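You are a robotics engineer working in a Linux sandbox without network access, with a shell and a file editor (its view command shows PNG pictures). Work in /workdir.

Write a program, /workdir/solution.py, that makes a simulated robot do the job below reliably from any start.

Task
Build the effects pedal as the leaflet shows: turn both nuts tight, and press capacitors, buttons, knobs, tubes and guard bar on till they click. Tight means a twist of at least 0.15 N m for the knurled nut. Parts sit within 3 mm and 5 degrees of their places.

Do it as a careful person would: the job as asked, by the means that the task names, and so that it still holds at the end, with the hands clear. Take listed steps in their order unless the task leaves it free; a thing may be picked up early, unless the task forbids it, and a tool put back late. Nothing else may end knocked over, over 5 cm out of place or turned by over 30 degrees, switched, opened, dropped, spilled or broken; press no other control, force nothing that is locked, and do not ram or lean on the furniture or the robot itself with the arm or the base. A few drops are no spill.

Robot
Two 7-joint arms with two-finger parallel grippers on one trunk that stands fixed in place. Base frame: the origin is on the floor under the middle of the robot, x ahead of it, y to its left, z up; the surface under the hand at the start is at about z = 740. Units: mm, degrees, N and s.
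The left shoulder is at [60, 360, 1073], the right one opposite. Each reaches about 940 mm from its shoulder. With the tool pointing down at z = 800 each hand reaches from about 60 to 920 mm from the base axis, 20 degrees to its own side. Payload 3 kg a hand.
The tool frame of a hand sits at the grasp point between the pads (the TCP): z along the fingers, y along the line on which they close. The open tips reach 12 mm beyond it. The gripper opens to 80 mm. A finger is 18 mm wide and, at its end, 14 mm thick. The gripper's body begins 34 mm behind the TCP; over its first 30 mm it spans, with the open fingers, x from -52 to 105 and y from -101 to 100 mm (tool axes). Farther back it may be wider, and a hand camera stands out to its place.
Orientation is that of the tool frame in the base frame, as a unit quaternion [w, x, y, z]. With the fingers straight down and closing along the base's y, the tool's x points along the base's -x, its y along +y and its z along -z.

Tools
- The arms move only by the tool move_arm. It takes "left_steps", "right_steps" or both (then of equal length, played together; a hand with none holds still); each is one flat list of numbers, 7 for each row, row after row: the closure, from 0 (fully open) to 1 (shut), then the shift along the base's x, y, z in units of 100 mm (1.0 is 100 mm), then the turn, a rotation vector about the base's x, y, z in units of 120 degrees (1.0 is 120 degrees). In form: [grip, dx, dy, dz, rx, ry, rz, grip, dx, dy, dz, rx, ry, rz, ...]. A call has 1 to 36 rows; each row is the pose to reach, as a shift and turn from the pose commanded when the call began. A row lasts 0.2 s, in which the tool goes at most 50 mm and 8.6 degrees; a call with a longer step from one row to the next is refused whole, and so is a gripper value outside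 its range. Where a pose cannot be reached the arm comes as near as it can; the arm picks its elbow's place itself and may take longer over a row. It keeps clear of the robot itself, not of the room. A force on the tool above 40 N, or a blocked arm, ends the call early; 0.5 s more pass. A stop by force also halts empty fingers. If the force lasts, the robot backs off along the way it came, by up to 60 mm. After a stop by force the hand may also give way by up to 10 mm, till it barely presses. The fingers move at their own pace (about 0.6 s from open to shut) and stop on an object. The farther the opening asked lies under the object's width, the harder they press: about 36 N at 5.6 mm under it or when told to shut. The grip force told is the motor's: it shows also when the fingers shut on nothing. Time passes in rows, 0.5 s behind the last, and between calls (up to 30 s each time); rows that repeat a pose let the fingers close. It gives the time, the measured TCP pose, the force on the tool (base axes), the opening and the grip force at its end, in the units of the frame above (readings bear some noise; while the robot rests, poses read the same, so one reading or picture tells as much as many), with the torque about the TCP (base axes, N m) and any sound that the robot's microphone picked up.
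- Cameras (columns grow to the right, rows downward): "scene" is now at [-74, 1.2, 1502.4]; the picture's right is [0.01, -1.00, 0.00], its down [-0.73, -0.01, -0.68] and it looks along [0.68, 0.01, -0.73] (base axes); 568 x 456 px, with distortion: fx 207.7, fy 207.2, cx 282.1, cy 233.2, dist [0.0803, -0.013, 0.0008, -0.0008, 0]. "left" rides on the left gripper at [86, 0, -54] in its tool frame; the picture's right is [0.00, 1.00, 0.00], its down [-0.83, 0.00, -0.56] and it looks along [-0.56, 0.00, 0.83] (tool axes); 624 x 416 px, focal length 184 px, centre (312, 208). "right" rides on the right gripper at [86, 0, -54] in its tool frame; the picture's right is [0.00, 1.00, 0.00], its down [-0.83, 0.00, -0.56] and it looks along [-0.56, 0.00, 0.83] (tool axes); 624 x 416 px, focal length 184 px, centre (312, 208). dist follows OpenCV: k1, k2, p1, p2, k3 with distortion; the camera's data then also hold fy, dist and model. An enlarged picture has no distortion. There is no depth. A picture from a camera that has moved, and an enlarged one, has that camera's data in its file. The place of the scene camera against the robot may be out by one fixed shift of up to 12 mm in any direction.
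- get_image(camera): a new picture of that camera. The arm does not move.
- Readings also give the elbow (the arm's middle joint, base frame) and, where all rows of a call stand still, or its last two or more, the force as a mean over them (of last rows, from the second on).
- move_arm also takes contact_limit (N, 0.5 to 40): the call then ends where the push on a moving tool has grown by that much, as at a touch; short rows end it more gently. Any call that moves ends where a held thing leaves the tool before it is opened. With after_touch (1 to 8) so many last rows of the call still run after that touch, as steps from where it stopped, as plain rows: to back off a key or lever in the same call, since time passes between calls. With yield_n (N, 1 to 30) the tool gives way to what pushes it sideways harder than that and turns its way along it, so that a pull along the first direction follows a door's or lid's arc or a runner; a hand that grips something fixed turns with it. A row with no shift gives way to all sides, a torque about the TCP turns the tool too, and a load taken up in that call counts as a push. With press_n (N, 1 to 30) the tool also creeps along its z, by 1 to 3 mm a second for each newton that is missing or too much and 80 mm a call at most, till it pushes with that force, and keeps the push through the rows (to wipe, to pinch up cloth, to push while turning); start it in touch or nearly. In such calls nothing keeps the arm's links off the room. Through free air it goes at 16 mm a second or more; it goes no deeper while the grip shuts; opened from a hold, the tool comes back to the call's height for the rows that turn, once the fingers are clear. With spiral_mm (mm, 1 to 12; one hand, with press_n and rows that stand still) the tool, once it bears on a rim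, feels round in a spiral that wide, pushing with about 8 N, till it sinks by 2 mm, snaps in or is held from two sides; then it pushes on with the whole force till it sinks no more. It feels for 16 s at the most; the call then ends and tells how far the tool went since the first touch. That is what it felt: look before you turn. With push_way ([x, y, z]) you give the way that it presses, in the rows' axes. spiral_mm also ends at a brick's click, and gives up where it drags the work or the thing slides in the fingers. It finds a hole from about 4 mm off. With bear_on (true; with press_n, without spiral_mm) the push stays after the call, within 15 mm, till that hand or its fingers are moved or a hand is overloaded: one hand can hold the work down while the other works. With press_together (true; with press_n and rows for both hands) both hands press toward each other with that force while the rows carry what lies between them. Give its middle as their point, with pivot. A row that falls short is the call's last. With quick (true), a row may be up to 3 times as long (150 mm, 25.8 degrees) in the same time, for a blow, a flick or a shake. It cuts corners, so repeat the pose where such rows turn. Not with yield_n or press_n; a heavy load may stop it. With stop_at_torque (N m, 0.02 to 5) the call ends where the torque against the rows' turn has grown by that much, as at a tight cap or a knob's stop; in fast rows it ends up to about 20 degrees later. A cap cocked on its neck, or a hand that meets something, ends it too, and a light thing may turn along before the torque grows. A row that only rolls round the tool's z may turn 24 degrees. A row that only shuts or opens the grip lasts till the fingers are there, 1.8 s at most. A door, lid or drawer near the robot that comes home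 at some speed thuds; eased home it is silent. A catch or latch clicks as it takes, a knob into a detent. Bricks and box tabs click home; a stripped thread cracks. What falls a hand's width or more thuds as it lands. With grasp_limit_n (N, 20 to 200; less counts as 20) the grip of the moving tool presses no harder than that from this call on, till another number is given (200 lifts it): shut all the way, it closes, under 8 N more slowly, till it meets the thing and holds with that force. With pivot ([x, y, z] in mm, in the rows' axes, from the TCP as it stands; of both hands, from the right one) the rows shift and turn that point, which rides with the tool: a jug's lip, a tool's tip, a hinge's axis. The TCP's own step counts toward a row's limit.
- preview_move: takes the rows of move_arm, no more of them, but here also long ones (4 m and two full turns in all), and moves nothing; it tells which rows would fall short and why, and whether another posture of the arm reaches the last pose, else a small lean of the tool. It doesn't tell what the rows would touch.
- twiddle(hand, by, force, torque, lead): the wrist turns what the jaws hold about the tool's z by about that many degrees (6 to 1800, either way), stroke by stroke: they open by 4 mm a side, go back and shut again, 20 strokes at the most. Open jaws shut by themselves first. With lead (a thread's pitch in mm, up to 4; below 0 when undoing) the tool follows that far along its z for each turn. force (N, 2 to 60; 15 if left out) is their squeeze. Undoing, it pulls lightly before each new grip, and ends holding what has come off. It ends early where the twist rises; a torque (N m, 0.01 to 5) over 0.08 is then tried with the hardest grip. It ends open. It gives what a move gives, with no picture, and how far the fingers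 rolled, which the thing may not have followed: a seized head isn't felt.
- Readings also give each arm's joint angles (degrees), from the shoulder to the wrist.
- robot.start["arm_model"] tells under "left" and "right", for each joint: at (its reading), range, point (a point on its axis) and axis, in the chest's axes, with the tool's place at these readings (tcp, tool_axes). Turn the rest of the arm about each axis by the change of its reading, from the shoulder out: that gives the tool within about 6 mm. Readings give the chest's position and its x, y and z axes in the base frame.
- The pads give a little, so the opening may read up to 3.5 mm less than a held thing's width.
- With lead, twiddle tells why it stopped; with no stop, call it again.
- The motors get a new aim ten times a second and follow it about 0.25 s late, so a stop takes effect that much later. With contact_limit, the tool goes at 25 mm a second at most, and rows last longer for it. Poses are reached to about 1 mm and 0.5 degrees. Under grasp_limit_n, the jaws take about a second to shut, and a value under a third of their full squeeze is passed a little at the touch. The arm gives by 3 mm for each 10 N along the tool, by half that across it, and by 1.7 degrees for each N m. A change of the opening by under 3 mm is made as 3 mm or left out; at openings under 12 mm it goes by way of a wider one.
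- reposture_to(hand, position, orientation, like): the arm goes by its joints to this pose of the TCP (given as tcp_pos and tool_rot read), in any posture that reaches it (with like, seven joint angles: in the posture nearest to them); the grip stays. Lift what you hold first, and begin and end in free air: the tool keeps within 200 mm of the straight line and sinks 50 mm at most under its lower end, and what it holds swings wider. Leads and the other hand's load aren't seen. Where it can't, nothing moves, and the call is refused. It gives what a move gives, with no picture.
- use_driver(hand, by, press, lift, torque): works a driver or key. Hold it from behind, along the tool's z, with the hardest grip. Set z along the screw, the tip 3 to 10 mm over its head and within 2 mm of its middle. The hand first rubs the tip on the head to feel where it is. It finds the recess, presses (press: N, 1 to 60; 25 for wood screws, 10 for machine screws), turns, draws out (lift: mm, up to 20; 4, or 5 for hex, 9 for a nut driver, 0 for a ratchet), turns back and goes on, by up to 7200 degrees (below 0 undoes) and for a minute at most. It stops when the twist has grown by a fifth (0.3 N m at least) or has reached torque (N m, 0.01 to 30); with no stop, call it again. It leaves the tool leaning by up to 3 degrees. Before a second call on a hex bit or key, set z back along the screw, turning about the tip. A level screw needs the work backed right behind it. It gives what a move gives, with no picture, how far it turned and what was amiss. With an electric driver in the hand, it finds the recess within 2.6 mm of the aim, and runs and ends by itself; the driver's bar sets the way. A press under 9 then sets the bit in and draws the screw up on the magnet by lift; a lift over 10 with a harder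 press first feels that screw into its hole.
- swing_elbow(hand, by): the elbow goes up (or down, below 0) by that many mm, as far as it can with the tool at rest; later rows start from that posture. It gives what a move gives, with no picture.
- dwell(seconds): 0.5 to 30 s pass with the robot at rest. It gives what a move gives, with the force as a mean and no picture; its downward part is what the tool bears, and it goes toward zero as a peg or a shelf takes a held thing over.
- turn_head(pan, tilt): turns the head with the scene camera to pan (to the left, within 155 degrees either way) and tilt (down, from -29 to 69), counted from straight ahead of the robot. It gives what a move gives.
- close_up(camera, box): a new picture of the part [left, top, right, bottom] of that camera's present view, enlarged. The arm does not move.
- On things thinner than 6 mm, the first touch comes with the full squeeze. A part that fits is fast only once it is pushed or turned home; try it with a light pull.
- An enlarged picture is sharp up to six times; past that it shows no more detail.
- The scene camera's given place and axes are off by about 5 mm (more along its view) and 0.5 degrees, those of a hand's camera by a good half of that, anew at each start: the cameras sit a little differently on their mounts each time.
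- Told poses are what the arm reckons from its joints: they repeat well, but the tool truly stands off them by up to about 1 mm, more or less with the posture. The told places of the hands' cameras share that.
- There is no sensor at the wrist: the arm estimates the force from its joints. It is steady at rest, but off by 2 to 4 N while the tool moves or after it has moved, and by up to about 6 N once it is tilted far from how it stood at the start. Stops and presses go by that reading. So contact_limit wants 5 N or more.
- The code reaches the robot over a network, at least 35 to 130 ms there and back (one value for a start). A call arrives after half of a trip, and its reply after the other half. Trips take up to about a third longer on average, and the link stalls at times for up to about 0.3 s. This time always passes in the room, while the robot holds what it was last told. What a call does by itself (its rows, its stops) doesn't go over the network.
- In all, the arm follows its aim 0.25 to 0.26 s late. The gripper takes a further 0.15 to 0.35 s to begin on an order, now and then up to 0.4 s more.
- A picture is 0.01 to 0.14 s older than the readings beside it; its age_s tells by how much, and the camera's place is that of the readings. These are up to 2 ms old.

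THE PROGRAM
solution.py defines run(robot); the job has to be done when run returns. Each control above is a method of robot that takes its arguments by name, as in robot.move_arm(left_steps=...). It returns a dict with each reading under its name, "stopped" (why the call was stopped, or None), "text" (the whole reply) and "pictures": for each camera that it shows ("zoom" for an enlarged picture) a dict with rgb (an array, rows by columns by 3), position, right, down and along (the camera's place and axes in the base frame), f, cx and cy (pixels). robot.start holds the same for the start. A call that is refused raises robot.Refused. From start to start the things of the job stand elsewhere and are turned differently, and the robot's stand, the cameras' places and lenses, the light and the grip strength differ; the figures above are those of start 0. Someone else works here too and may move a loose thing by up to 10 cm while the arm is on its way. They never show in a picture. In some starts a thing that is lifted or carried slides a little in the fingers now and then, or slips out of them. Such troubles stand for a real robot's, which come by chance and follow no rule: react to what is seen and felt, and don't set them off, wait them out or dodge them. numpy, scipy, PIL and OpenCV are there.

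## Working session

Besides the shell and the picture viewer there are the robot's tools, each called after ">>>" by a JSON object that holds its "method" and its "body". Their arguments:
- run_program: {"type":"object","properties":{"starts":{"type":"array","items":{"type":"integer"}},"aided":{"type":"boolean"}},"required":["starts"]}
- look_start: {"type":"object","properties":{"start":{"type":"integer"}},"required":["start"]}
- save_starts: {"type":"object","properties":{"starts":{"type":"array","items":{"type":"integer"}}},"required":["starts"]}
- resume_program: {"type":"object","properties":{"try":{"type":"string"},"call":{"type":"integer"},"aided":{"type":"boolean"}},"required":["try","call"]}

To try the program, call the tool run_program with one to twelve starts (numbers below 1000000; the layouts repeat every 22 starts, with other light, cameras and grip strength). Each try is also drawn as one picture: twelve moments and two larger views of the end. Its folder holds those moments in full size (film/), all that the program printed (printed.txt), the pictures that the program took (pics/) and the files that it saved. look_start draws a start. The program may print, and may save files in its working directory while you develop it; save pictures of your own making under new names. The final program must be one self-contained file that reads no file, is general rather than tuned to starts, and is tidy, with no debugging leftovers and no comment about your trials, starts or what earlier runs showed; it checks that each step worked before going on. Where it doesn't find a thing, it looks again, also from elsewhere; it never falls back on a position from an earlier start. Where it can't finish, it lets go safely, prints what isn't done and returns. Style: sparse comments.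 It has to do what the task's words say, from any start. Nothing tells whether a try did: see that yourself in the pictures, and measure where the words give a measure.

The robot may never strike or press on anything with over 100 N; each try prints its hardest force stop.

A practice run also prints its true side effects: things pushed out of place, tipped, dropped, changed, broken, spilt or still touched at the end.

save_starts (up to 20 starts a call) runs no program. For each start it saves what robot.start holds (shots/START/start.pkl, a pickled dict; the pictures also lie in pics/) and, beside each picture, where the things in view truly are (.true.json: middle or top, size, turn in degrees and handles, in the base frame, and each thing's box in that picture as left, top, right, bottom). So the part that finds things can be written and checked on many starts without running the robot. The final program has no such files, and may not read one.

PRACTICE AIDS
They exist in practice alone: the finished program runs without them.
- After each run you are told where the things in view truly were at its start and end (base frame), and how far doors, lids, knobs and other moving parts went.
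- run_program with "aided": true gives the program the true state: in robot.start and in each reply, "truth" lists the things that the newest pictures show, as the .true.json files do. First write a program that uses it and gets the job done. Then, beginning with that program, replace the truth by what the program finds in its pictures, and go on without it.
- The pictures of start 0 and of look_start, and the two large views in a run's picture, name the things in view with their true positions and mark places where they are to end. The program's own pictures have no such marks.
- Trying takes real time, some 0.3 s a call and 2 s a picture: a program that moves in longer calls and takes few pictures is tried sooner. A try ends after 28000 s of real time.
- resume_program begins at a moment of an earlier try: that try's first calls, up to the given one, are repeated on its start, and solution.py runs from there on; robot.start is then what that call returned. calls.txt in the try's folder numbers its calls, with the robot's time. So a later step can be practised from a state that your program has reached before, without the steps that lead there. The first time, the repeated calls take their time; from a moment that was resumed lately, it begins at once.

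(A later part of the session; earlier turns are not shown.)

```bash
cd /workdir; cat src/30_arms.py src/50_plans.py
```

```text
# ---------------------------------------------------------------- the arms

DOWN = np.diag([-1.0, 1.0, -1.0])
TIP, PAD, FINGER = 12.1, 8.75, 14.1
EYE = vec(85.7, 0, -53.8)


class Trouble(Exception):
    """Something went otherwise than planned."""


class Lost(Trouble):
    """Things are no longer where they were seen."""


def downward(yaw):
    return turn(Z, yaw) @ DOWN


def hand_solids(width):
    steps = ((0, FINGER, -6.4, TIP), (8, 20, -15, -6.4), (9, 26, -34, -15))
    fingers = [Box((-PAD, PAD), (s * (width / 2 + a), s * (width / 2 + b)), (lo, hi))
               for s in (-1, 1) for a, b, lo, hi in steps]
    return fingers + [Box((-12, 12), (-101, 101), (-50, -34)), Box((-20, 20), (-101, 101), (-110, -50))]


def wrist_solids():
    return [Box((-52, 0), (-18, 18), (-90, -42)), Box((70, 106), (-13, 13), (-88, -44)), Post(48, (-135, -110)),
            Post(88, (-260, -135))]


@cache
def finger_points(width):
    levels = ((TIP, 4.5, 0, FINGER), (10.8, 7.4, 0, FINGER), (7.5, PAD, 0, FINGER), (3, PAD, 0, FINGER),
              (-2, PAD, 0, FINGER), (-7, PAD, 0, 15), (-14, 10, 12, 20), (-22, 11, 10, 26), (-29, 11, 10, 26))
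    return vec(*[(u * x, s * (width / 2 + y), z) for z, x, a, b in levels for s in (-1, 1)
                 for u in (-1, -0.35, 0.35, 1) for y in np.linspace(a, b, 4)])


def body_points():
    P = [(u * x, y, z) for x, z, end in ((11, -34, 88), (14, -46, 100), (18, -66, 101), (23, -100, 101))
         for u in (-1, 0, 1) for y in np.linspace(-end, end, 21)]
    P += [(x, y, z) for x, z in ((-28, -42), (-40, -42), (-52, -42), (-52, -58), (-52, -74), (-52, -90))
          for y in (-18, -6, 6, 18)]
    P += [(x, y, z) for x, z in ((88, -44), (79, -51), (70, -58), (97, -58), (106, -72), (60, -72), (40, -80))
          for y in (-13, 0, 13)]
    P += [r * heading(a) + z * Z for r, z in ((48, -110), (88, -135), (60, -200)) for a in range(0, 360, 15)]
    return vec(*P)


BODY = body_points()


class Arm:
    def __init__(self, rig, name):
        self.rig, self.robot, self.name = rig, rig.robot, name
        self.side = 1 if name == "left" else -1
        start = self.robot.start
        chest = Pose(start["chest position"], np.array(start["chest axes"]).T)
        self.shoulder = chest @ start["arm_model"][name]["point"][0]
        self.lens = start["pictures"][name]
        axes = Rotation.from_matrix(vec(*(self.lens[key] for key in ("right", "down", "along"))).T)
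        self.mount = Mount(self.pose.inv @ Pose(self.lens["position"], axes.as_matrix()))
        self.opening, self.parked = 80.0, False
        self.load = self.grasp = self.in_hand = self.origin = None
        self.failures = []

    def reading(self, key):
        return self.rig.state[f"{self.name}_{key}"]

    @property
    def pose(self):
        w, x, y, z = self.reading("tool_rot")
        return Pose(self.reading("tcp_pos"), Rotation.from_quat([x, y, z, w]).as_matrix())

    @property
    def width(self):
        return float(self.reading("width"))

    @property
    def force(self):
        return np.array(self.reading("contact_force"), float)

    def azimuth(self, p):
        return bearing(p - self.shoulder)

    def wrist(self, pose):
        """The tool's lean, its yaw, and how far that yaw is from the middle of the last joint's range."""
        lean = swing(-Z, pose.axis)
        middle = self.azimuth(pose.p - 207 * pose.axis) - 45 * self.side
        off = wrap(bearing(-(lean.T @ pose.R)[:, 0]) - middle)
        return rotvec(lean), middle + off, off

    def slack(self, pose):
        """How much further the arm could stretch, in mm."""
        d = pose.p - 207 * pose.axis - self.shoulder
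        along = d @ pose.axis
        return 719 - np.hypot(along, norm(d - along * pose.axis) - 88)

    def strain(self, pose):
        """How awkward the pose is for the arm; infinite if it is out of reach."""
        if pose.axis[2] > -0.5 or not 4 < (slack := self.slack(pose)) < 500:
            return np.inf
        twist, across = abs(self.wrist(pose)[2]), -self.side * pose.p[1]
        if twist > 150 or across > 320:
            return np.inf
        return float(3 * ramp(slack, 35, 0) + 3 * ramp(slack, 450, 500) + twist / 150 + 3 * ramp(twist, 120, 150)
                     + 6 * ramp(across, 60, 320) + 3 * (1 + pose.axis[2]))

    def dread(self, pose):
        """A cost for each time that the arm has failed at much the same pose."""
        return 5 * sum(norm(gap[:3]) < 15 and norm(gap[3:]) < 14 for gap in map(pose.gap, self.failures))

    def between(self, a, b, shares):
        (lean0, yaw0, _), (lean1, yaw1, _) = self.wrist(a), self.wrist(b)
        return [Pose(a.p + s * (b.p - a.p), spin(lean0 + s * (lean1 - lean0)) @ downward(yaw0 + s * (yaw1 - yaw0)))
                for s in shares]

    def leg(self, a, b, step):
        (lean0, yaw0, _), (lean1, yaw1, _) = self.wrist(a), self.wrist(b)
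        n = max(norm(b.p - a.p) / step, (norm(lean1 - lean0) + 1.1 * abs(yaw1 - yaw0)) / 8)
        pace = np.ones(int(np.ceil(n + 1e-6)))
        if n > 2 and step > 10:
            pace = np.r_[0.5, pace[1:], 0.5]
        return self.between(a, b, np.cumsum(pace) / pace.sum())

    def rows(self, poses):
        start = self.pose
        return [float(v) for pose in poses for v in (1 - self.opening / 80, *(start.gap(pose) / np.repeat([100, 120], 3)))]

    def play(self, poses, **options):
        self.parked = False
        reply = self.rig.call("move_arm", **{self.name + "_steps": self.rows(poses)}, **options)
        for arm in self.rig.arms:
            if arm.load and (arm.width < 0.7 * arm.grasp.least or arm is self and "left the tool" in reply["text"]):
                name, arm.load = arm.load.kind.name, None
                raise Lost(f"the {name} slipped out of the {arm.name} hand")
        return reply

    def path(self, goals, step):
        stops = [self.pose, *goals]
        return [pose for a, b in zip(stops, goals) for pose in self.leg(a, b, step)]

    def move(self, *goals, step=45, **options):
        """Goes through the goals; tells whether it got to the last one unstopped."""
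        path = self.path(goals, step)
        while path:
            n = 1
            while n < min(35, len(path)) and norm(self.pose.gap(path[n])[3:]) < 160:
                n += 1
            rows, path = path[:n], path[n:]
            reply = self.play(rows + rows[-1:], **options)
            miss = self.pose.gap(rows[-1])
            if reply["stopped"] or norm(miss[:3]) > 4 or norm(miss[3:]) > 1.5:
                return False
        return True

    def settle(self, goal):
        """Goes to a nearby goal, and works off what the joints' friction leaves of the way."""
        self.move(goal, step=20)
        for _ in range(2):
            miss = self.pose.gap(goal)
            if norm(miss[:2]) > 0.3 or norm(miss[3:]) > 0.3:
                self.play([goal] * 2)

    @property
    def twisted(self):
        return abs(self.reading("joint angles")[2]) > 70

    def untwist(self):
        """Brings the elbow back up over the line from the shoulder to the hand."""
        like = [-self.side * self.azimuth(self.pose.p), 5, 0, 130, 0, 50, 0]
        try:
            self.rig.call("reposture_to", hand=self.name, position=list(self.reading("tcp_pos")),
                          orientation=list(self.reading("tool_rot")), like=like)
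        except self.robot.Refused as refusal:
            log('refused', refusal)  #DEV
            self.rig.call("swing_elbow", hand=self.name, by=150)

    def push(self, force, rows=4, **options):
        return self.play([self.pose] * rows, press_n=force, push_way=[0, 0, -1], **options)

    def grip(self, opening):
        self.opening = float(np.clip(opening, 0, 80))
        self.play([self.pose] * 3)
        return self.width

    def look(self, points, margin=0.0):
        """An enlarged picture that takes in the points."""
        height, width = self.lens["rgb"].shape[:2]
        v = (self.pose @ self.mount.pose).inv @ np.reshape(points, (-1, 3))
        depth = np.maximum(v[:, 2:], 30)
        uv = vec(self.lens["cx"], self.lens["cy"]) + self.lens["f"] * v[:, :2] / depth
        pad = self.lens["f"] * margin / depth * np.linalg.norm(v, axis=1, keepdims=True) / depth
        lo, hi, full = (uv - pad).min(0), (uv + pad).max(0), vec(width, height)
        size = full * np.clip(((hi - lo) / full).max(), 1 / 6, 1)
        corner = np.clip((lo + hi - size) / 2, 0, full - size)
        reply = self.rig.call("close_up", camera=self.name, box=[int(round(v)) for v in (*corner, *(corner + size))])
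        blinds = [(arm.pose, hand_solids(arm.width)) for arm in self.rig.arms]
        picture = Picture(reply["pictures"]["zoom"], self.mount, self.pose, blinds)
        note_picture(picture, self)  #DEV
        return picture


class Rig:
    def __init__(self, robot):
        self.robot, self.state, self.heard = robot, dict(robot.start), ""
        self.arms = self.left, self.right = Arm(self, "left"), Arm(self, "right")

    def other(self, arm):
        return self.right if arm is self.left else self.left

    def call(self, tool, **arguments):
        reply = getattr(self.robot, tool)(**arguments)
        self.state.update(reply)
        self.heard += reply["text"]
        note_call(tool, arguments, reply)  #DEV
        return reply


# ---------------------------------------------------------------- grasps and plans

HOVER = 42


class Grasp:
    """The tool's pose in a part's frame, and the part's width between the pads."""

    def __init__(self, hold, width, cost, gaps=(10, 5), skewed=False):
        self.hold, self.width, self.cost, self.gaps = hold, width, cost, gaps
        self.topples = self.in_holes = False
        self.least = width - (16 if skewed else 4.5)

    def way_out(self, tool):
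        return -tool.axis if self.in_holes else rise(tool)


class Seat:
    """A part's place on its host; entry is how far above that place it first meets the host."""

    def __init__(self, kind, host, place, entry):
        self.kind, self.host, self.place, self.entry = kind, host, Pose(place), entry
        self.snaps = kind not in (BOARD, TRANSFORMER, COVER, NUT)
        self.thing, self.done = None, False


def leaflet_steps():
    steps = [(BOARD, BASE, [(26, 0, 18.4)], 9),
             (TRANSFORMER, BASE, [(-34, 0, 23.5)], 7),
             (CAPACITOR, BOARD, [(14, 53 * s, 12) for s in SIDES], 5),
             (COVER, BASE, [(0, 0, 6.3)], 62),
             (NUT, BASE, [(*at, 52.8) for at in SWITCHES], 20),
             (BUTTON, BASE, [(*at, 68.5) for at in SWITCHES], 7),
             (CREAM_KNOB, BOARD, [(-19, 44, 40)], 11),
             (YELLOW_KNOB, BOARD, [(-19, 0, 40)], 11),
             (TEAL_KNOB, BOARD, [(-19, -44, 40)], 11),
             (TUBE, BOARD, [(14, 24 * s, 42) for s in SIDES], 15),
             (BAR, COVER, [(40, 0, 38)], 8)]
    return [Seat(kind, host, place, entry) for kind, host, places, entry in steps for place in places]


def pad_reach(R, direction):
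    """How far the pads stand out from the TCP in a direction."""
    P = finger_points(0)
    return float(((P[P[:, 2] > -8] * vec(1, 0, 1)) @ R.T @ direction).max())


def from_above(point, width, yaw, lean, cost, gaps=(10, 5)):
    """A grasp from a part's top whose lowest pad corner is level with the point."""
    R = turn(Z, yaw) @ turn(Y, lean) @ DOWN
    return Grasp(Pose(vec(*point) + pad_reach(R, -Z) * Z, R), width, cost + abs(lean) / 10, gaps)


def from_side(kind, R, cost, offset=(0, 0, 0)):
    """A grasp of a round part that lies with its x down."""
    skew = abs(R[2, 1])
    width = 2 * kind.half + 3 * (kind is TUBE) if skew > 0.9 else 2 * (kind.radius + PAD * skew) / np.sqrt(1 - skew ** 2)
    return Grasp(Pose(vec(*offset) + (kind.radius - 1.6 - pad_reach(R, X)) * X, R), width, cost, skewed=0.1 < skew < 0.9)


def through_holes(yaw, lean):
    """The cover, by the web between the holes for the tubes."""
    R = turn(Z, yaw) @ turn(Y, lean) @ DOWN
    grasp = Grasp(Pose(vec(40, 0, 40.5) - 6 * R[:, 2], R), 30, abs(lean) / 4, [4])
    grasp.in_holes = True
    return grasp


SIDEWAYS = np.array([-Z, Y, X]).T


@cache
def taking_grasps(kind):
    """For the upper half of a round part that the other hand holds out."""
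    return [from_above((0, 0, 1), 2 * kind.radius, 0, lean, 0) for lean in ([0] if kind is NUT else [0, 10, 20])]


@cache
def giving_grasps(kind):
    """For the lower half of a lying round part."""
    return [from_side(kind, R, lean / 8, (0, 0, -1 - pad_reach(R, Z)))
            for lean in (0, 12) for R in [SIDEWAYS @ turn(Y, -lean)]]


@cache
def seating_grasps(kind):
    leans = (0, -10, 10, -20, 20, -30, 30)
    if kind is BOARD:
        return [from_above((14, 0, 8.5), 70, yaw, lean, 0) for yaw in (0, 180) for lean in leans]
    if kind is COVER:
        return [through_holes(180, lean) for lean in (0, -8, 8, -16, 16)]
    if kind is TRANSFORMER:
        return [from_above((0, 0, z), width, yaw, lean, z / 4) for width, yaw in ((30, 90), (40, 0))
                for z in (0, 3, 5) for lean in leans]
    if kind is BAR:
        return [Grasp(Pose(59 * Z - 3 * R[:, 2], R), 8, abs(lean) / 10, [14])
                for lean in leans for R in [turn(Y, lean) @ downward(90)]]
    feet = {CAPACITOR: (7.5, 11), NUT: (1.6, 3), BUTTON: (2.5, 5), TUBE: [28]}.get(kind, (3, 6))
    return [from_above((0, 0, foot - kind.half), 2 * kind.radius, 0, lean, (foot - feet[0]) / 3)
            for foot in feet for lean in ([0] if kind is NUT else leans)]


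@cache
def fetching_grasps(kind):
    """Every grasp that serves to carry a part elsewhere."""
    leans, offsets = (0, -12, 12, -24, 24, -34, 34, -44, 44), (0, -5, 5)
    if kind is TRANSFORMER:
        return [from_above(x * heading(yaw) + z * Z, width, yaw, lean, (z + 6 + abs(x)) / 3)
                for width, yaw in ((30, 90), (40, 0)) for z in (-6, 0, 4) for lean in leans for x in offsets]
    if kind is COVER:
        return seating_grasps(kind) + [through_holes(0, lean) for lean in (0, -8, 8)]
    if not kind.round:
        return seating_grasps(kind)
    upright = [from_above((x, 0, foot - kind.half), 2 * kind.radius, 0, lean, (foot + abs(x)) / 3)
               for foot in (1.6, kind.half) for lean in leans for x in offsets]
    sides = {0: (0, 0), 90: (1, 0)}
    if kind is TUBE:
        sides = {0: (0, 0), 90: (3, 1.5), 30: (4, 0), 150: (4, 0)}
    return upright + [from_side(kind, R, cost + abs(lean) / 10 + abs(x) / 3 + high / 2,
                                turn(X, yaw) @ vec(-high, 0, x) + centre * Z)
                      for side, (cost, centre) in sides.items() for yaw in (side, side + 180) for lean in leans
                      for x in (offsets + (-12, 12) if kind is TUBE and not side else [0] if kind is TUBE else offsets)
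                      for high in (0, 2.5) for R in [turn(X, yaw) @ SIDEWAYS @ turn(Y, lean)]]


@cache
def righting_grasps(kind):
    """For a part that stands on a wrong face. Taken well aslant, it can be toppled onto the next one."""
    if kind is TRANSFORMER:
        faces = [(turn(axis, a), yaw + b, height, width, 12) for axis, yaw, height, width in ((Y, 0, 15, 40), (X, 90, 20, 30))
                 for a in (-90, 90) for b in (0, 180)]
    else:
        faces = [(turn(X, 180), 0, kind.half, 2 * kind.radius, kind.radius)]
    grasps = []
    for up, yaw, height, width, thickness in faces:
        for lean in (44, 0, 20, -20):
            aside = max(0, 12 - thickness) * (lean > 40)
            grasp = from_above(aside * heading(yaw) + (max(-height, height - 22) + 1.6) * Z, width, yaw, lean, 8 * (lean < 40))
            grasp.hold, grasp.topples = Pose(R=up.T) @ grasp.hold, lean > 40
            grasps.append(grasp)
    return grasps


def upset(thing):
    z = thing.pose.axis[2]
    return z < -0.6 if thing.kind.round else thing.kind is TRANSFORMER and z < 0.6


def alike(kind, pose):
    """The poses that a part of this kind can't be told from."""
    if kind.round and abs(pose.axis[2]) < 0.95:
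        pose = Pose(pose.p, pose.R @ turn(Z, bearing(-pose.R[2])))
    step = 15 if kind.round else 180 if kind in (TRANSFORMER, BAR) else 360
    return [pose @ Pose(R=turn(Z, yaw)) for yaw in range(0, 360, step)]


def rise(tool):
    """The steepest way up between the pads."""
    return unit(Z - tool.R[:, 1] * tool.R[2, 1])


def room(bench, tool, opening, ignore=(), own=None):
    """By how much the hand is clearer of everything than it has to be, in mm."""
    fingers, body = tool @ finger_points(round(opening)), tool @ BODY
    return min(4 * (bench.over_floor(fingers).min() - 0.8), bench.clearance(fingers, (own, *ignore)).min() - 1.2,
               bench.over_floor(body).min() - 4, bench.clearance(body, ignore).min() - 4)


def access(bench, tool, grasp, gaps, ignore=(), own=None):
    """The cost and the opening of coming down to a grasp."""
    best = np.inf, None
    for k, gap in enumerate(gaps):
        least = room(bench, tool, grasp.width + gap, ignore, own)
        for height, extra in ((0, 0), (8, gap), (20, gap), (HOVER, gap)):
            if least > 0:
                least = min(least, room(bench, tool.shifted(height * grasp.way_out(tool)), grasp.width + extra, ignore, own))
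        if least > 0:
            best = min(best, (k + 3 * ramp(least, 3, 0), grasp.width + gap))
    return best


class Reach:
    """A way for an arm to have a part in a grasp."""

    def __init__(self, cost, arm, grasp, pose, opening=None):
        self.cost, self.arm, self.grasp, self.pose, self.opening = cost, arm, grasp, pose, opening
        self.tool = pose @ grasp.hold


def best_reach(bench, choices, poses, gaps=None, ignore=(), own=None):
    """The cheapest reach among (arm, grasp, further cost) choices and the part's poses, or None."""
    options = [Reach(cost + arm.strain(pose @ grasp.hold), arm, grasp, pose)
               for arm, grasp, cost in choices for pose in poses if pose.R[2] @ grasp.hold.axis < -0.6]
    best = None
    for option in sorted(options, key=lambda o: o.cost):
        if option.cost >= (best.cost if best else np.inf):
            break
        cost, option.opening = access(bench, option.tool, option.grasp, gaps or option.grasp.gaps, ignore, own)
        option.cost += cost + option.arm.dread(option.tool)
        if own and np.isfinite(cost):
            eye = option.tool.shifted(HOVER * rise(option.tool)) @ EYE
            option.cost += 6 * bench.screened(option.pose @ own.kind.points, eye, [own])
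        if option.cost < (best.cost if best else np.inf):
            best = option
    return best


class Planner:
    """Finds ways from where a part lies to one of some open seats."""

    def __init__(self, bench, arms, kind, seats):
        self.bench, self.arms, self.kind, self.seats, self.known = bench, arms, kind, seats, {}

    def seating(self, arm, grasp):
        if (arm, grasp) not in self.known:
            poses = [pose for seat in self.seats for pose in alike(self.kind, seat)]
            ignore = self.bench.of(BOARD) if self.kind is COVER else ()
            self.known[arm, grasp] = best_reach(self.bench, [(arm, grasp, grasp.cost)], poses, [4.4], ignore)
        return self.known[arm, grasp]

    def taking(self, arm):
        return min(filter(None, (self.seating(arm, grasp) for grasp in taking_grasps(self.kind))),
                   key=lambda reach: reach.cost, default=None)

    def lying(self, pose):
        return self.kind.round and abs(pose.axis[2]) < 0.6

    def pick(self, thing, pose):
        """The pick from which the part gets to a seat without being put down."""
        if self.kind is TRANSFORMER and pose.axis[2] < 0:
            pose = flipped(pose)
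        if self.lying(pose):
            choices = [(giver, grasp, grasp.cost + seating.cost) for giver, taker in (self.arms, self.arms[::-1])
                       if (seating := self.taking(taker)) for grasp in giving_grasps(self.kind)]
        else:
            choices = [(arm, grasp, seating.cost) for arm in self.arms for grasp in seating_grasps(self.kind)
                       if (seating := self.seating(arm, grasp))]
        return best_reach(self.bench, choices, alike(self.kind, pose), own=thing)


def fetching(bench, arms, thing):
    grasps = (righting_grasps if upset(thing) else fetching_grasps)(thing.kind)
    choices = [(arm, grasp, grasp.cost) for arm in arms for grasp in grasps]
    return best_reach(bench, choices, alike(thing.kind, thing.pose), own=thing)


def free_spots(bench, thing):
    """Points on bare mat with room for the thing, those that both arms reach well first."""
    bare = cv2.distanceTransform(np.pad(bench.bare, 1).astype(np.uint8), cv2.DIST_L2, 3)[1:-1, 1:-1] * CELL
    P, bare = bench.cells[::10, ::10].reshape(-1, 3), bare[::10, ::10].ravel()
    radius = thing.kind.size * (0.5 if thing.kind.big else 1)
    spare = np.minimum(bare - 0.6 * radius, bench.clearance(P + 8 * Z, [thing], 120) - radius)
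    cost = np.hypot(0.7 * (P[:, 0] - 540), P[:, 1]) / 50 + 5 * ramp(spare, 35, 5)
    spots = []
    for k in np.argsort(cost):
        if spare[k] > 5 and all(norm(P[k] - p) > 40 for p in spots):
            spots.append(P[k])
    return spots


def putting(bench, arm, grasp, thing, onward=None):
    """Where the arm can put down a part that it has in a grasp; best where onward(pose) finds a cheap next pick."""
    kind, found = thing.kind, []
    held = turn(Y, -27 * grasp.topples) @ DOWN @ grasp.hold.R.T
    flat, height = resting(kind, held)
    lift = 1.5 - (np.vstack([kind.points, grasp.hold @ finger_points(0)]) @ held[2]).min()
    for k, spot in enumerate(free_spots(bench, thing)[:25]):
        for yaw in range(0, 360, 45):
            rest = Pose(spot + height * Z, turn(Z, yaw) @ flat)
            there = Pose(spot + lift * Z, turn(Z, yaw) @ held) if grasp.topples else rest
            if bench.clearance(rest @ kind.points, [thing]).min() > 4:
                reach = best_reach(bench, [(arm, grasp, k / 3)], [there], [4 if grasp.in_holes else 6], [thing])
                following = reach and (onward(rest) if onward else reach)
                if following:
                    reach.cost += following.cost
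                    found.append(reach)
        if len(found) > 5:
            break
    return min(found, key=lambda reach: reach.cost, default=None)
```

```bash
cd /workdir; cat src/35_parts.py; cat src/05_dev.py; cat lg.py
```

```text
# ---------------------------------------------------------------- the parts
# Pedal frame: x from the switches toward the tubes, z up from the underside of the base.

SIDES = (-1, 1)
SWITCHES = [(-36, 52 * s) for s in SIDES]


def like(tint, red, blue, width):
    return np.exp(-((tint[..., 0] - red) ** 2 + (tint[..., 1] - blue) ** 2) / width ** 2)


def wooden(tint):
    return like(tint, 0.32, -0.45, 0.2)


class Kind(Model):
    """A sort of part. The cue rates tints for it and is high at its spots, over a patch of the given radius.
    Rests are the attitudes in which it can lie, each with the height of its origin. Other things can lie on its deck."""

    def __init__(self, name, solids, edges, cue, spots, patch, size, rests, glass=False, deck=None):
        super().__init__(solids, edges, glass)
        self.name, self.cue, self.spots, self.patch = name, cue, vec(*spots), patch
        self.size, self.rests, self.big, self.deck = size, rests, size > 50, deck
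        self.points, self.round = np.concatenate([solid.points for solid in solids]), False

    def distance(self, P):
        return np.min([solid.distance(P) for solid in self.solids], 0)


def yawed(height, step, span=360, R=np.eye(3)):
    return [(turn(Z, yaw) @ R, height) for yaw in np.arange(0, span, step)]


def round_kind(name, r, half, edges, cue, spots, patch, solids=None):
    rests = [(np.eye(3), half)] + yawed(r, 12, 360 if solids else 180, turn(Y, 90))
    kind = Kind(name, solids or [Post(r, (-half, half))], edges, cue, spots, patch, np.hypot(r, half), rests, bool(solids))
    kind.round, kind.radius, kind.half = True, r, half
    return kind


def plain_kind(name, r, half, bevel, tone, cue):
    post = Post(r - 0.1, (bevel - half, half - bevel))
    spots = [0.8 * r * heading(a) + s * half * Z for a in range(0, 360, 60) for s in (-0.7, 0, 0.5)]
    kind = round_kind(name, r, half, lambda eye: [post_outline(post, eye, tone)], cue, spots, r - 1.5)
    kind.opaque = []
    return kind


def base_kind():
    slabs = [Box((-62, 62), (-80, 80), (0, 5)), Box((-59, 59), (-77, 77), (0, 12))]
    bodies = [Box((x - 9.8, x + 9.8), (y - 9.7, y + 9.7), (12, 45)) for x, y in SWITCHES]
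    stems = [Post(r, z, at) for at in SWITCHES for r, z in ((6, (45, 59)), (4, (59, 68)))]
    bracket = [Box((-52.5, -15.5), (20.7 * s, 23.5 * s), (12, 18.5)) for s in SIDES]
    bracket += [Box((-34 + 15.7 * t, -34 + 18.5 * t), (10.1 * s, 23.5 * s), (12, 18.5)) for s in SIDES for t in SIDES]
    standoffs = [Post(4, (12, 17), (x, 62.5 * s)) for x in (4, 48) for s in SIDES]
    pins = [Post(2, (17, 26), (4, 62.5 * s)) for s in SIDES]

    def edges(eye):
        return ([frame((-62, 62), (-80, 80), 4.8, LIGHT, 4)] + [box_outline(b, eye, BLUE) for b in bodies]
                + [box_outline(b, eye, DARK) for b in bracket] + [limbs(p, eye, ANY) for p in stems]
                + [post_outline(p, eye, YELLOW, 12) for p in standoffs])

    return Kind("base", slabs + bodies + stems + bracket + standoffs + pins, edges,
                lambda t: np.maximum(like(t, 0.12, -0.09, 0.12), ramp(t[..., 2], 0.2, 0.4)),
                grid((-8, 8), (-30, 0, 30), [12]), 65, 120, yawed(0, 5), deck=slabs[1])


def board_kind():
    plate = Box((-28, 28), (-68, 68), (0, 2))
    sockets = [Post(11, (2, 22), (14, 24 * s)) for s in SIDES]
    pots, bushes, shafts = ([Post(r, z, (-19, y)) for y in (-44, 0, 44)]
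                            for r, z in ((8, (2, 14)), (4.4, (14, 31)), (3, (31, 42.5))))
    rings = [Post(9.6, (2, 7), (14, 53 * s)) for s in SIDES]

    def edges(eye):
        return ([box_outline(plate, eye, GREEN)] + [post_outline(p, eye, ANY) for p in sockets + pots]
                + [post_outline(p, eye, ANY, 12) for p in shafts] + [limbs(p, eye, YELLOW) for p in bushes]
                + [rim(7.1, 22, DARK, p.at) for p in sockets] + [post_outline(p, eye, -GREEN) for p in rings]
                + [rim(2.7, 2, -GREEN, (-22, 62.5 * s), 12) for s in SIDES])

    return Kind("circuit board", [plate] + sockets + pots + bushes + shafts + rings, edges,
                lambda t: ramp(-t[..., 1], 0.1, 0.22) * ramp(-t[..., 0], -0.08, 0.04),
                grid([-3], (-60, -22, 0, 22, 60), [2]), 55, 80, yawed(4, 6), deck=plate)


def cover_kind():
    shell = Box((-62, 62), (-80, 80), (0, 41.5))
    bushes = [Post(7, (41.5, 46.5), (40, 58 * s)) for s in SIDES]
    holes = [rim(6.8, 41.5, -RED, at) for at in SWITCHES] + [rim(5.4, 41.5, -RED, (7, y), 16) for y in (-44, 0, 44)]
    holes += [rim(12.4, 41.5, -RED, (40, 24 * s), 36) for s in SIDES]
    holes += [rim(r, 46.5, tone, p.at, n) for p in bushes for r, tone, n in ((7, -RED, 20), (3.5, DARK, 12))]
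    return Kind("cover", [shell] + bushes, lambda eye: [box_outline(shell, eye, RED, 4)] + holes,
                lambda t: ramp(t[..., 0], 0.55, 0.8), grid((-20, 20), (-70, -20, 20, 70), [41.5]), 70, 110, yawed(0, 5),
                deck=shell)


def stand_kind():
    posts = [Post(10.75, (0, 10.5), (0, 58 * s)) for s in SIDES]
    spots = [vec(*p.at, 10.5) + 8 * heading(a) for p in posts for a in range(0, 360, 60)]
    return Kind("stand", posts, lambda eye: [post_outline(p, eye, YELLOW) for p in posts], wooden, spots, 9, 70,
                yawed(0, 4, 180))


def bar_kind():
    rods = [Placed(Post(4, (-52, 52)), Pose(59 * Z, turn(X, 90)))]
    rods += [Placed(Post(4, (0, 61)), Pose(58 * s * Y)) for s in SIDES]

    def edges(eye):
        return [moved(limbs(rod.solid, rod.pose.inv @ eye, ANY), rod.pose) for rod in rods]

    return Kind("guard bar", rods, edges, None, [(0, 0, 59)], 4, 90, yawed(4, 5, 360, turn(Y, 90)))


def leaflet_kind():
    up = turn(Y, 28) @ Z
    edges = [line(-211 * Y, 211 * Y, -up, -YELLOW, 8)]
    edges += [line(211 * s * Y, 211 * s * Y + 250 * up, s * Y, LIGHT, 8) for s in SIDES]
    board = Placed(Box((-2, 60), (-213, 213), (-3, 320)), Pose(R=turn(Y, 28)))
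    return Kind("leaflet", [board], lambda eye: edges, None, [], 0, 400, yawed(0, 4, 49, turn(Z, -24)), True)


def transformer_kind():
    core, tape = Box((-14.75, 14.75), (-19.8, 19.8), (-11.7, 11.6)), Box((-15.1, 15.1), (-20, 20), (-12.1, 12.1))
    corners = vec((-15.1, -12.1), (15.1, -12.1), (15.1, 12.1), (-15.1, 12.1))
    band = [line((a[0], 8.76 * s, a[1]), (b[0], 8.76 * s, b[1]), s * Y, YELLOW, 2)
            for a, b in zip(corners, np.roll(corners, 1, 0)) for s in SIDES]

    def edges(eye):
        dark, yellow = box_outline(core, eye, DARK, 2), box_outline(tape, eye, YELLOW, 2)
        return [dark[abs(dark[:, 0, 1]) > 9.5], yellow[abs(yellow[:, 0, 1]) < 8]] + band

    kind = Kind("transformer", [Box((-15, 15), (-20, 20), (-12, 12))], edges, lambda t: ramp(-t[..., 1], 0.6, 0.9),
                grid((-8, 0, 8), (-4, 4), (-6, 6)), 9, 28,
                yawed(12, 9, 180) + yawed(15, 9, 180, turn(Y, 90)) + yawed(20, 9, 180, turn(X, 90)))
    kind.opaque = [core]
    return kind


def nut_kind():
    def edges(eye):
        face = 5 if eye[2] > 0 else -5
        side = post_outline(Post(11.6, (-5, 5)), eye, ANY, 16)
        return [rim(11.6, face, ANY, n=32), rim(6.86, face, ANY), side[side[:, 0, 2] != face]]

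    def cue(t):
        return np.maximum(like(t, 0.12, -0.09, 0.1), ramp(t[..., 2], 0.2, 0.4) * like(t, 0.12, -0.09, 0.2))

    kind = round_kind("nut", 12, 5, edges, cue, [9.3 * heading(a) + 5 * Z for a in range(0, 360, 45)], 11)
    kind.opaque = []
    return kind


def tube_kind():
    def edges(eye):
        discs = [arc(8.85, 12.8 * end + 0.6 * s, eye, s * Z, LIGHT) for end in SIDES for s in SIDES]
        return discs + [limbs(Post(10.6, (-15, 17)), eye, ANY, 2.5), limbs(Post(6.9, (-9, 10)), eye, DARK, 2.5),
                        limbs(Post(6.4, (-23, -19.6)), eye, DARK, 1), arc(6.4, -22.4, eye, -Z, DARK),
                        arc(10.3, 17.8, eye, -Z, ANY), arc(8, 25.4, eye, Z, ANY)]

    solids = [Post(6.5, (-27, -17)), Post(10.3, (-17, 19)), Post(7, (19, 31))]
    return round_kind("tube", 10.3, 27, edges, lambda t: ramp(-t[..., 2], 0, 0.25) * like(t, 0.12, -0.1, 0.25),
                      grid([0], [0], (-7, -2, 3, 8)), 9, solids)


def pad_model(width):
    edges = []
    for s in SIDES:
        def y(v):
            return s * (width / 2 + v)

        edges += [line((PAD, y(9.32), -5), (PAD, y(9.32), 6), s * Y, DARK, 0.7),
                  line((-7, y(8.55), -6.4), (6, y(8.55), -6.4), s * Y, DARK, 0.8),
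                  line((7.1, y(1), 9.85), (7.1, y(8), 9.85), Z, DARK, 0.7),
                  line((-PAD, y(1), -6.45), (-PAD, y(7), -6.45), -X, DARK, 0.7)]
    return Model([], lambda eye: edges)


BASE, BOARD, COVER, STAND, BAR = base_kind(), board_kind(), cover_kind(), stand_kind(), bar_kind()
LEAFLET, TRANSFORMER, NUT, TUBE = leaflet_kind(), transformer_kind(), nut_kind(), tube_kind()
CAPACITOR = plain_kind("capacitor", 7, 10, 0.1, BLUE, lambda t: ramp(t[..., 1] - t[..., 0], 0.2, 0.45))
BUTTON = plain_kind("button", 11.5, 7.5, 0.25, DARK, lambda t: ramp(-t[..., 2], 0.2, 0.45) * like(t, 0.12, -0.1, 0.3))
CREAM_KNOB = plain_kind("cream knob", 9.5, 8.5, 0.5, ANY, lambda t: like(t, 0.17, -0.26, 0.13) * ramp(t[..., 2], -0.4, 0))
YELLOW_KNOB = plain_kind("yellow knob", 9.5, 8.5, 0.5, YELLOW, lambda t: ramp(-t[..., 1], 0.6, 0.9))
TEAL_KNOB = plain_kind("teal knob", 9.5, 8.5, 0.5, TEAL, lambda t: ramp(-t[..., 0], 0.1, 0.3) * like(t, t[..., 0], -0.1, 0.3))
import time, pickle, numpy as np
DEV = dict(log=None, n=0, pics=[], tag='', t0=time.time(), truth=None, t=0)
def log(*a):
    if DEV['log'] is None: DEV['log'] = open('log.txt', 'w') if DEV.get('live') else __import__('sys').stdout
    with np.printoptions(precision=1, suppress=True, linewidth=200):
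        print(*[round(float(x), 2) if isinstance(x, (float, np.floating)) else x for x in a], file=DEV['log'], flush=True)
def note_call(tool, args, r):
    DEV['n'] += 1
    if r.get('truth'): DEV['truth'] = r['truth']
    DEV['t'] = r.get('t', DEV['t'])
    if tool == 'close_up': return
    h = args.get('hand') or ('left' if 'left_steps' in args else 'right')
    extra = [l[:170] for l in r['text'].split('\n') if not l.startswith(('left_', 'right_', 'chest', 'head', 't:', 'stops so far')) and 'joints allow' not in l]
    opt = {k: v for k, v in args.items() if not k.endswith('steps') and k not in ('hand', 'position', 'orientation', 'like')}
    log(f"  .{DEV['n']} {tool[:4]} {h[0]}", r.get(h + '_tcp_pos'), 'F', r.get(h + '_contact_force'), 'w', r.get(h + '_width'), 'j', [int(v) for v in r.get(h + '_joint angles', [])], opt or '', *extra)
def note_picture(p, arm):
    p.id = len(DEV['pics'])
    DEV['pics'].append(dict(n=DEV['n'], tag=DEV['tag'], hand=arm.name, tool=(p.tool.p, p.tool.R), cam=(p.mount.pose.p, p.mount.pose.R), cast=p.mount.cast,
        arms=[((a.pose.p, a.pose.R), a.width) for a in arm.rig.arms], truth=DEV['truth'],
        loads=[a.load and (a.load.kind.name, a.in_hand.p.copy(), a.in_hand.R.copy()) for a in arm.rig.arms],
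        things=[(t.kind.name, t.pose.p, t.pose.R, t.fixed) for t in DEV['job'].bench.things if t.kind.edges], level=DEV['job'].bench.level))
    DEV['tag'] = ''
    pickle.dump(DEV['pics'], open('index.pkl', 'wb'))
def true_of(name, near):
    ts = [t for t in DEV['truth'] or [] if name.split()[-1] in t['name'] and (name.split()[0] in t['name'])]
    if not ts: return ''
    t = min(ts, key=lambda t: np.linalg.norm(np.array(t['centre']) - near))
    return f"TRUE d {(np.array(t['centre']) - near).round(1)} tilt {t['tilt']} yaw {t['yaw']}"
def dump_bench(job):
    b = job.bench
    pickle.dump(dict(middle=b.middle, mat=(b.mat.p, b.mat.R), half=b.half, bare=np.packbits(b.bare), things=[(t.kind.name, t.pose.p, t.pose.R, t.kind.solids[0].__dict__ if t.kind.name == 'holder' else None) for t in b.things]), open('bench.pkl', 'wb'))
import sys,re
f=f'/workdir/runs/{sys.argv[1]}/log.txt'
mode=sys.argv[2] if len(sys.argv)>2 else 'top'
lo,hi=(int(sys.argv[3]),int(sys.argv[4])) if len(sys.argv)>4 else (0,99999)
n=0
for l in open(f):
    l=re.sub(r'\s+',' ',l.strip()).replace('[ ','[').replace(' ]',']').replace('. ',' ').replace('.]',']').replace(', ',',').replace('np.float64','').replace('array','')
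    m=re.match(r'\.(\d+) ',l)
    if m:
        n=int(m[1])
        if mode=='top':
            t=re.sub(r'^.*? j \[[^\]]*\]\s*(\{.*?\})?','',l).strip()
            t=re.sub(r'stopped in row \d+ \(\w+ hand\): the force on the tool changed.*','',t); t=re.sub(r'; the commanded pose.*','',t)
            if t and lo<=n<=hi: print(f' .{n}',t[:160])
            continue
        if mode=='quiet': continue
    if lo<=n<=hi and not (len(sys.argv)>5 and re.match(sys.argv[5],l)): print(l[:(330 if mode=='all' else 150)])
```

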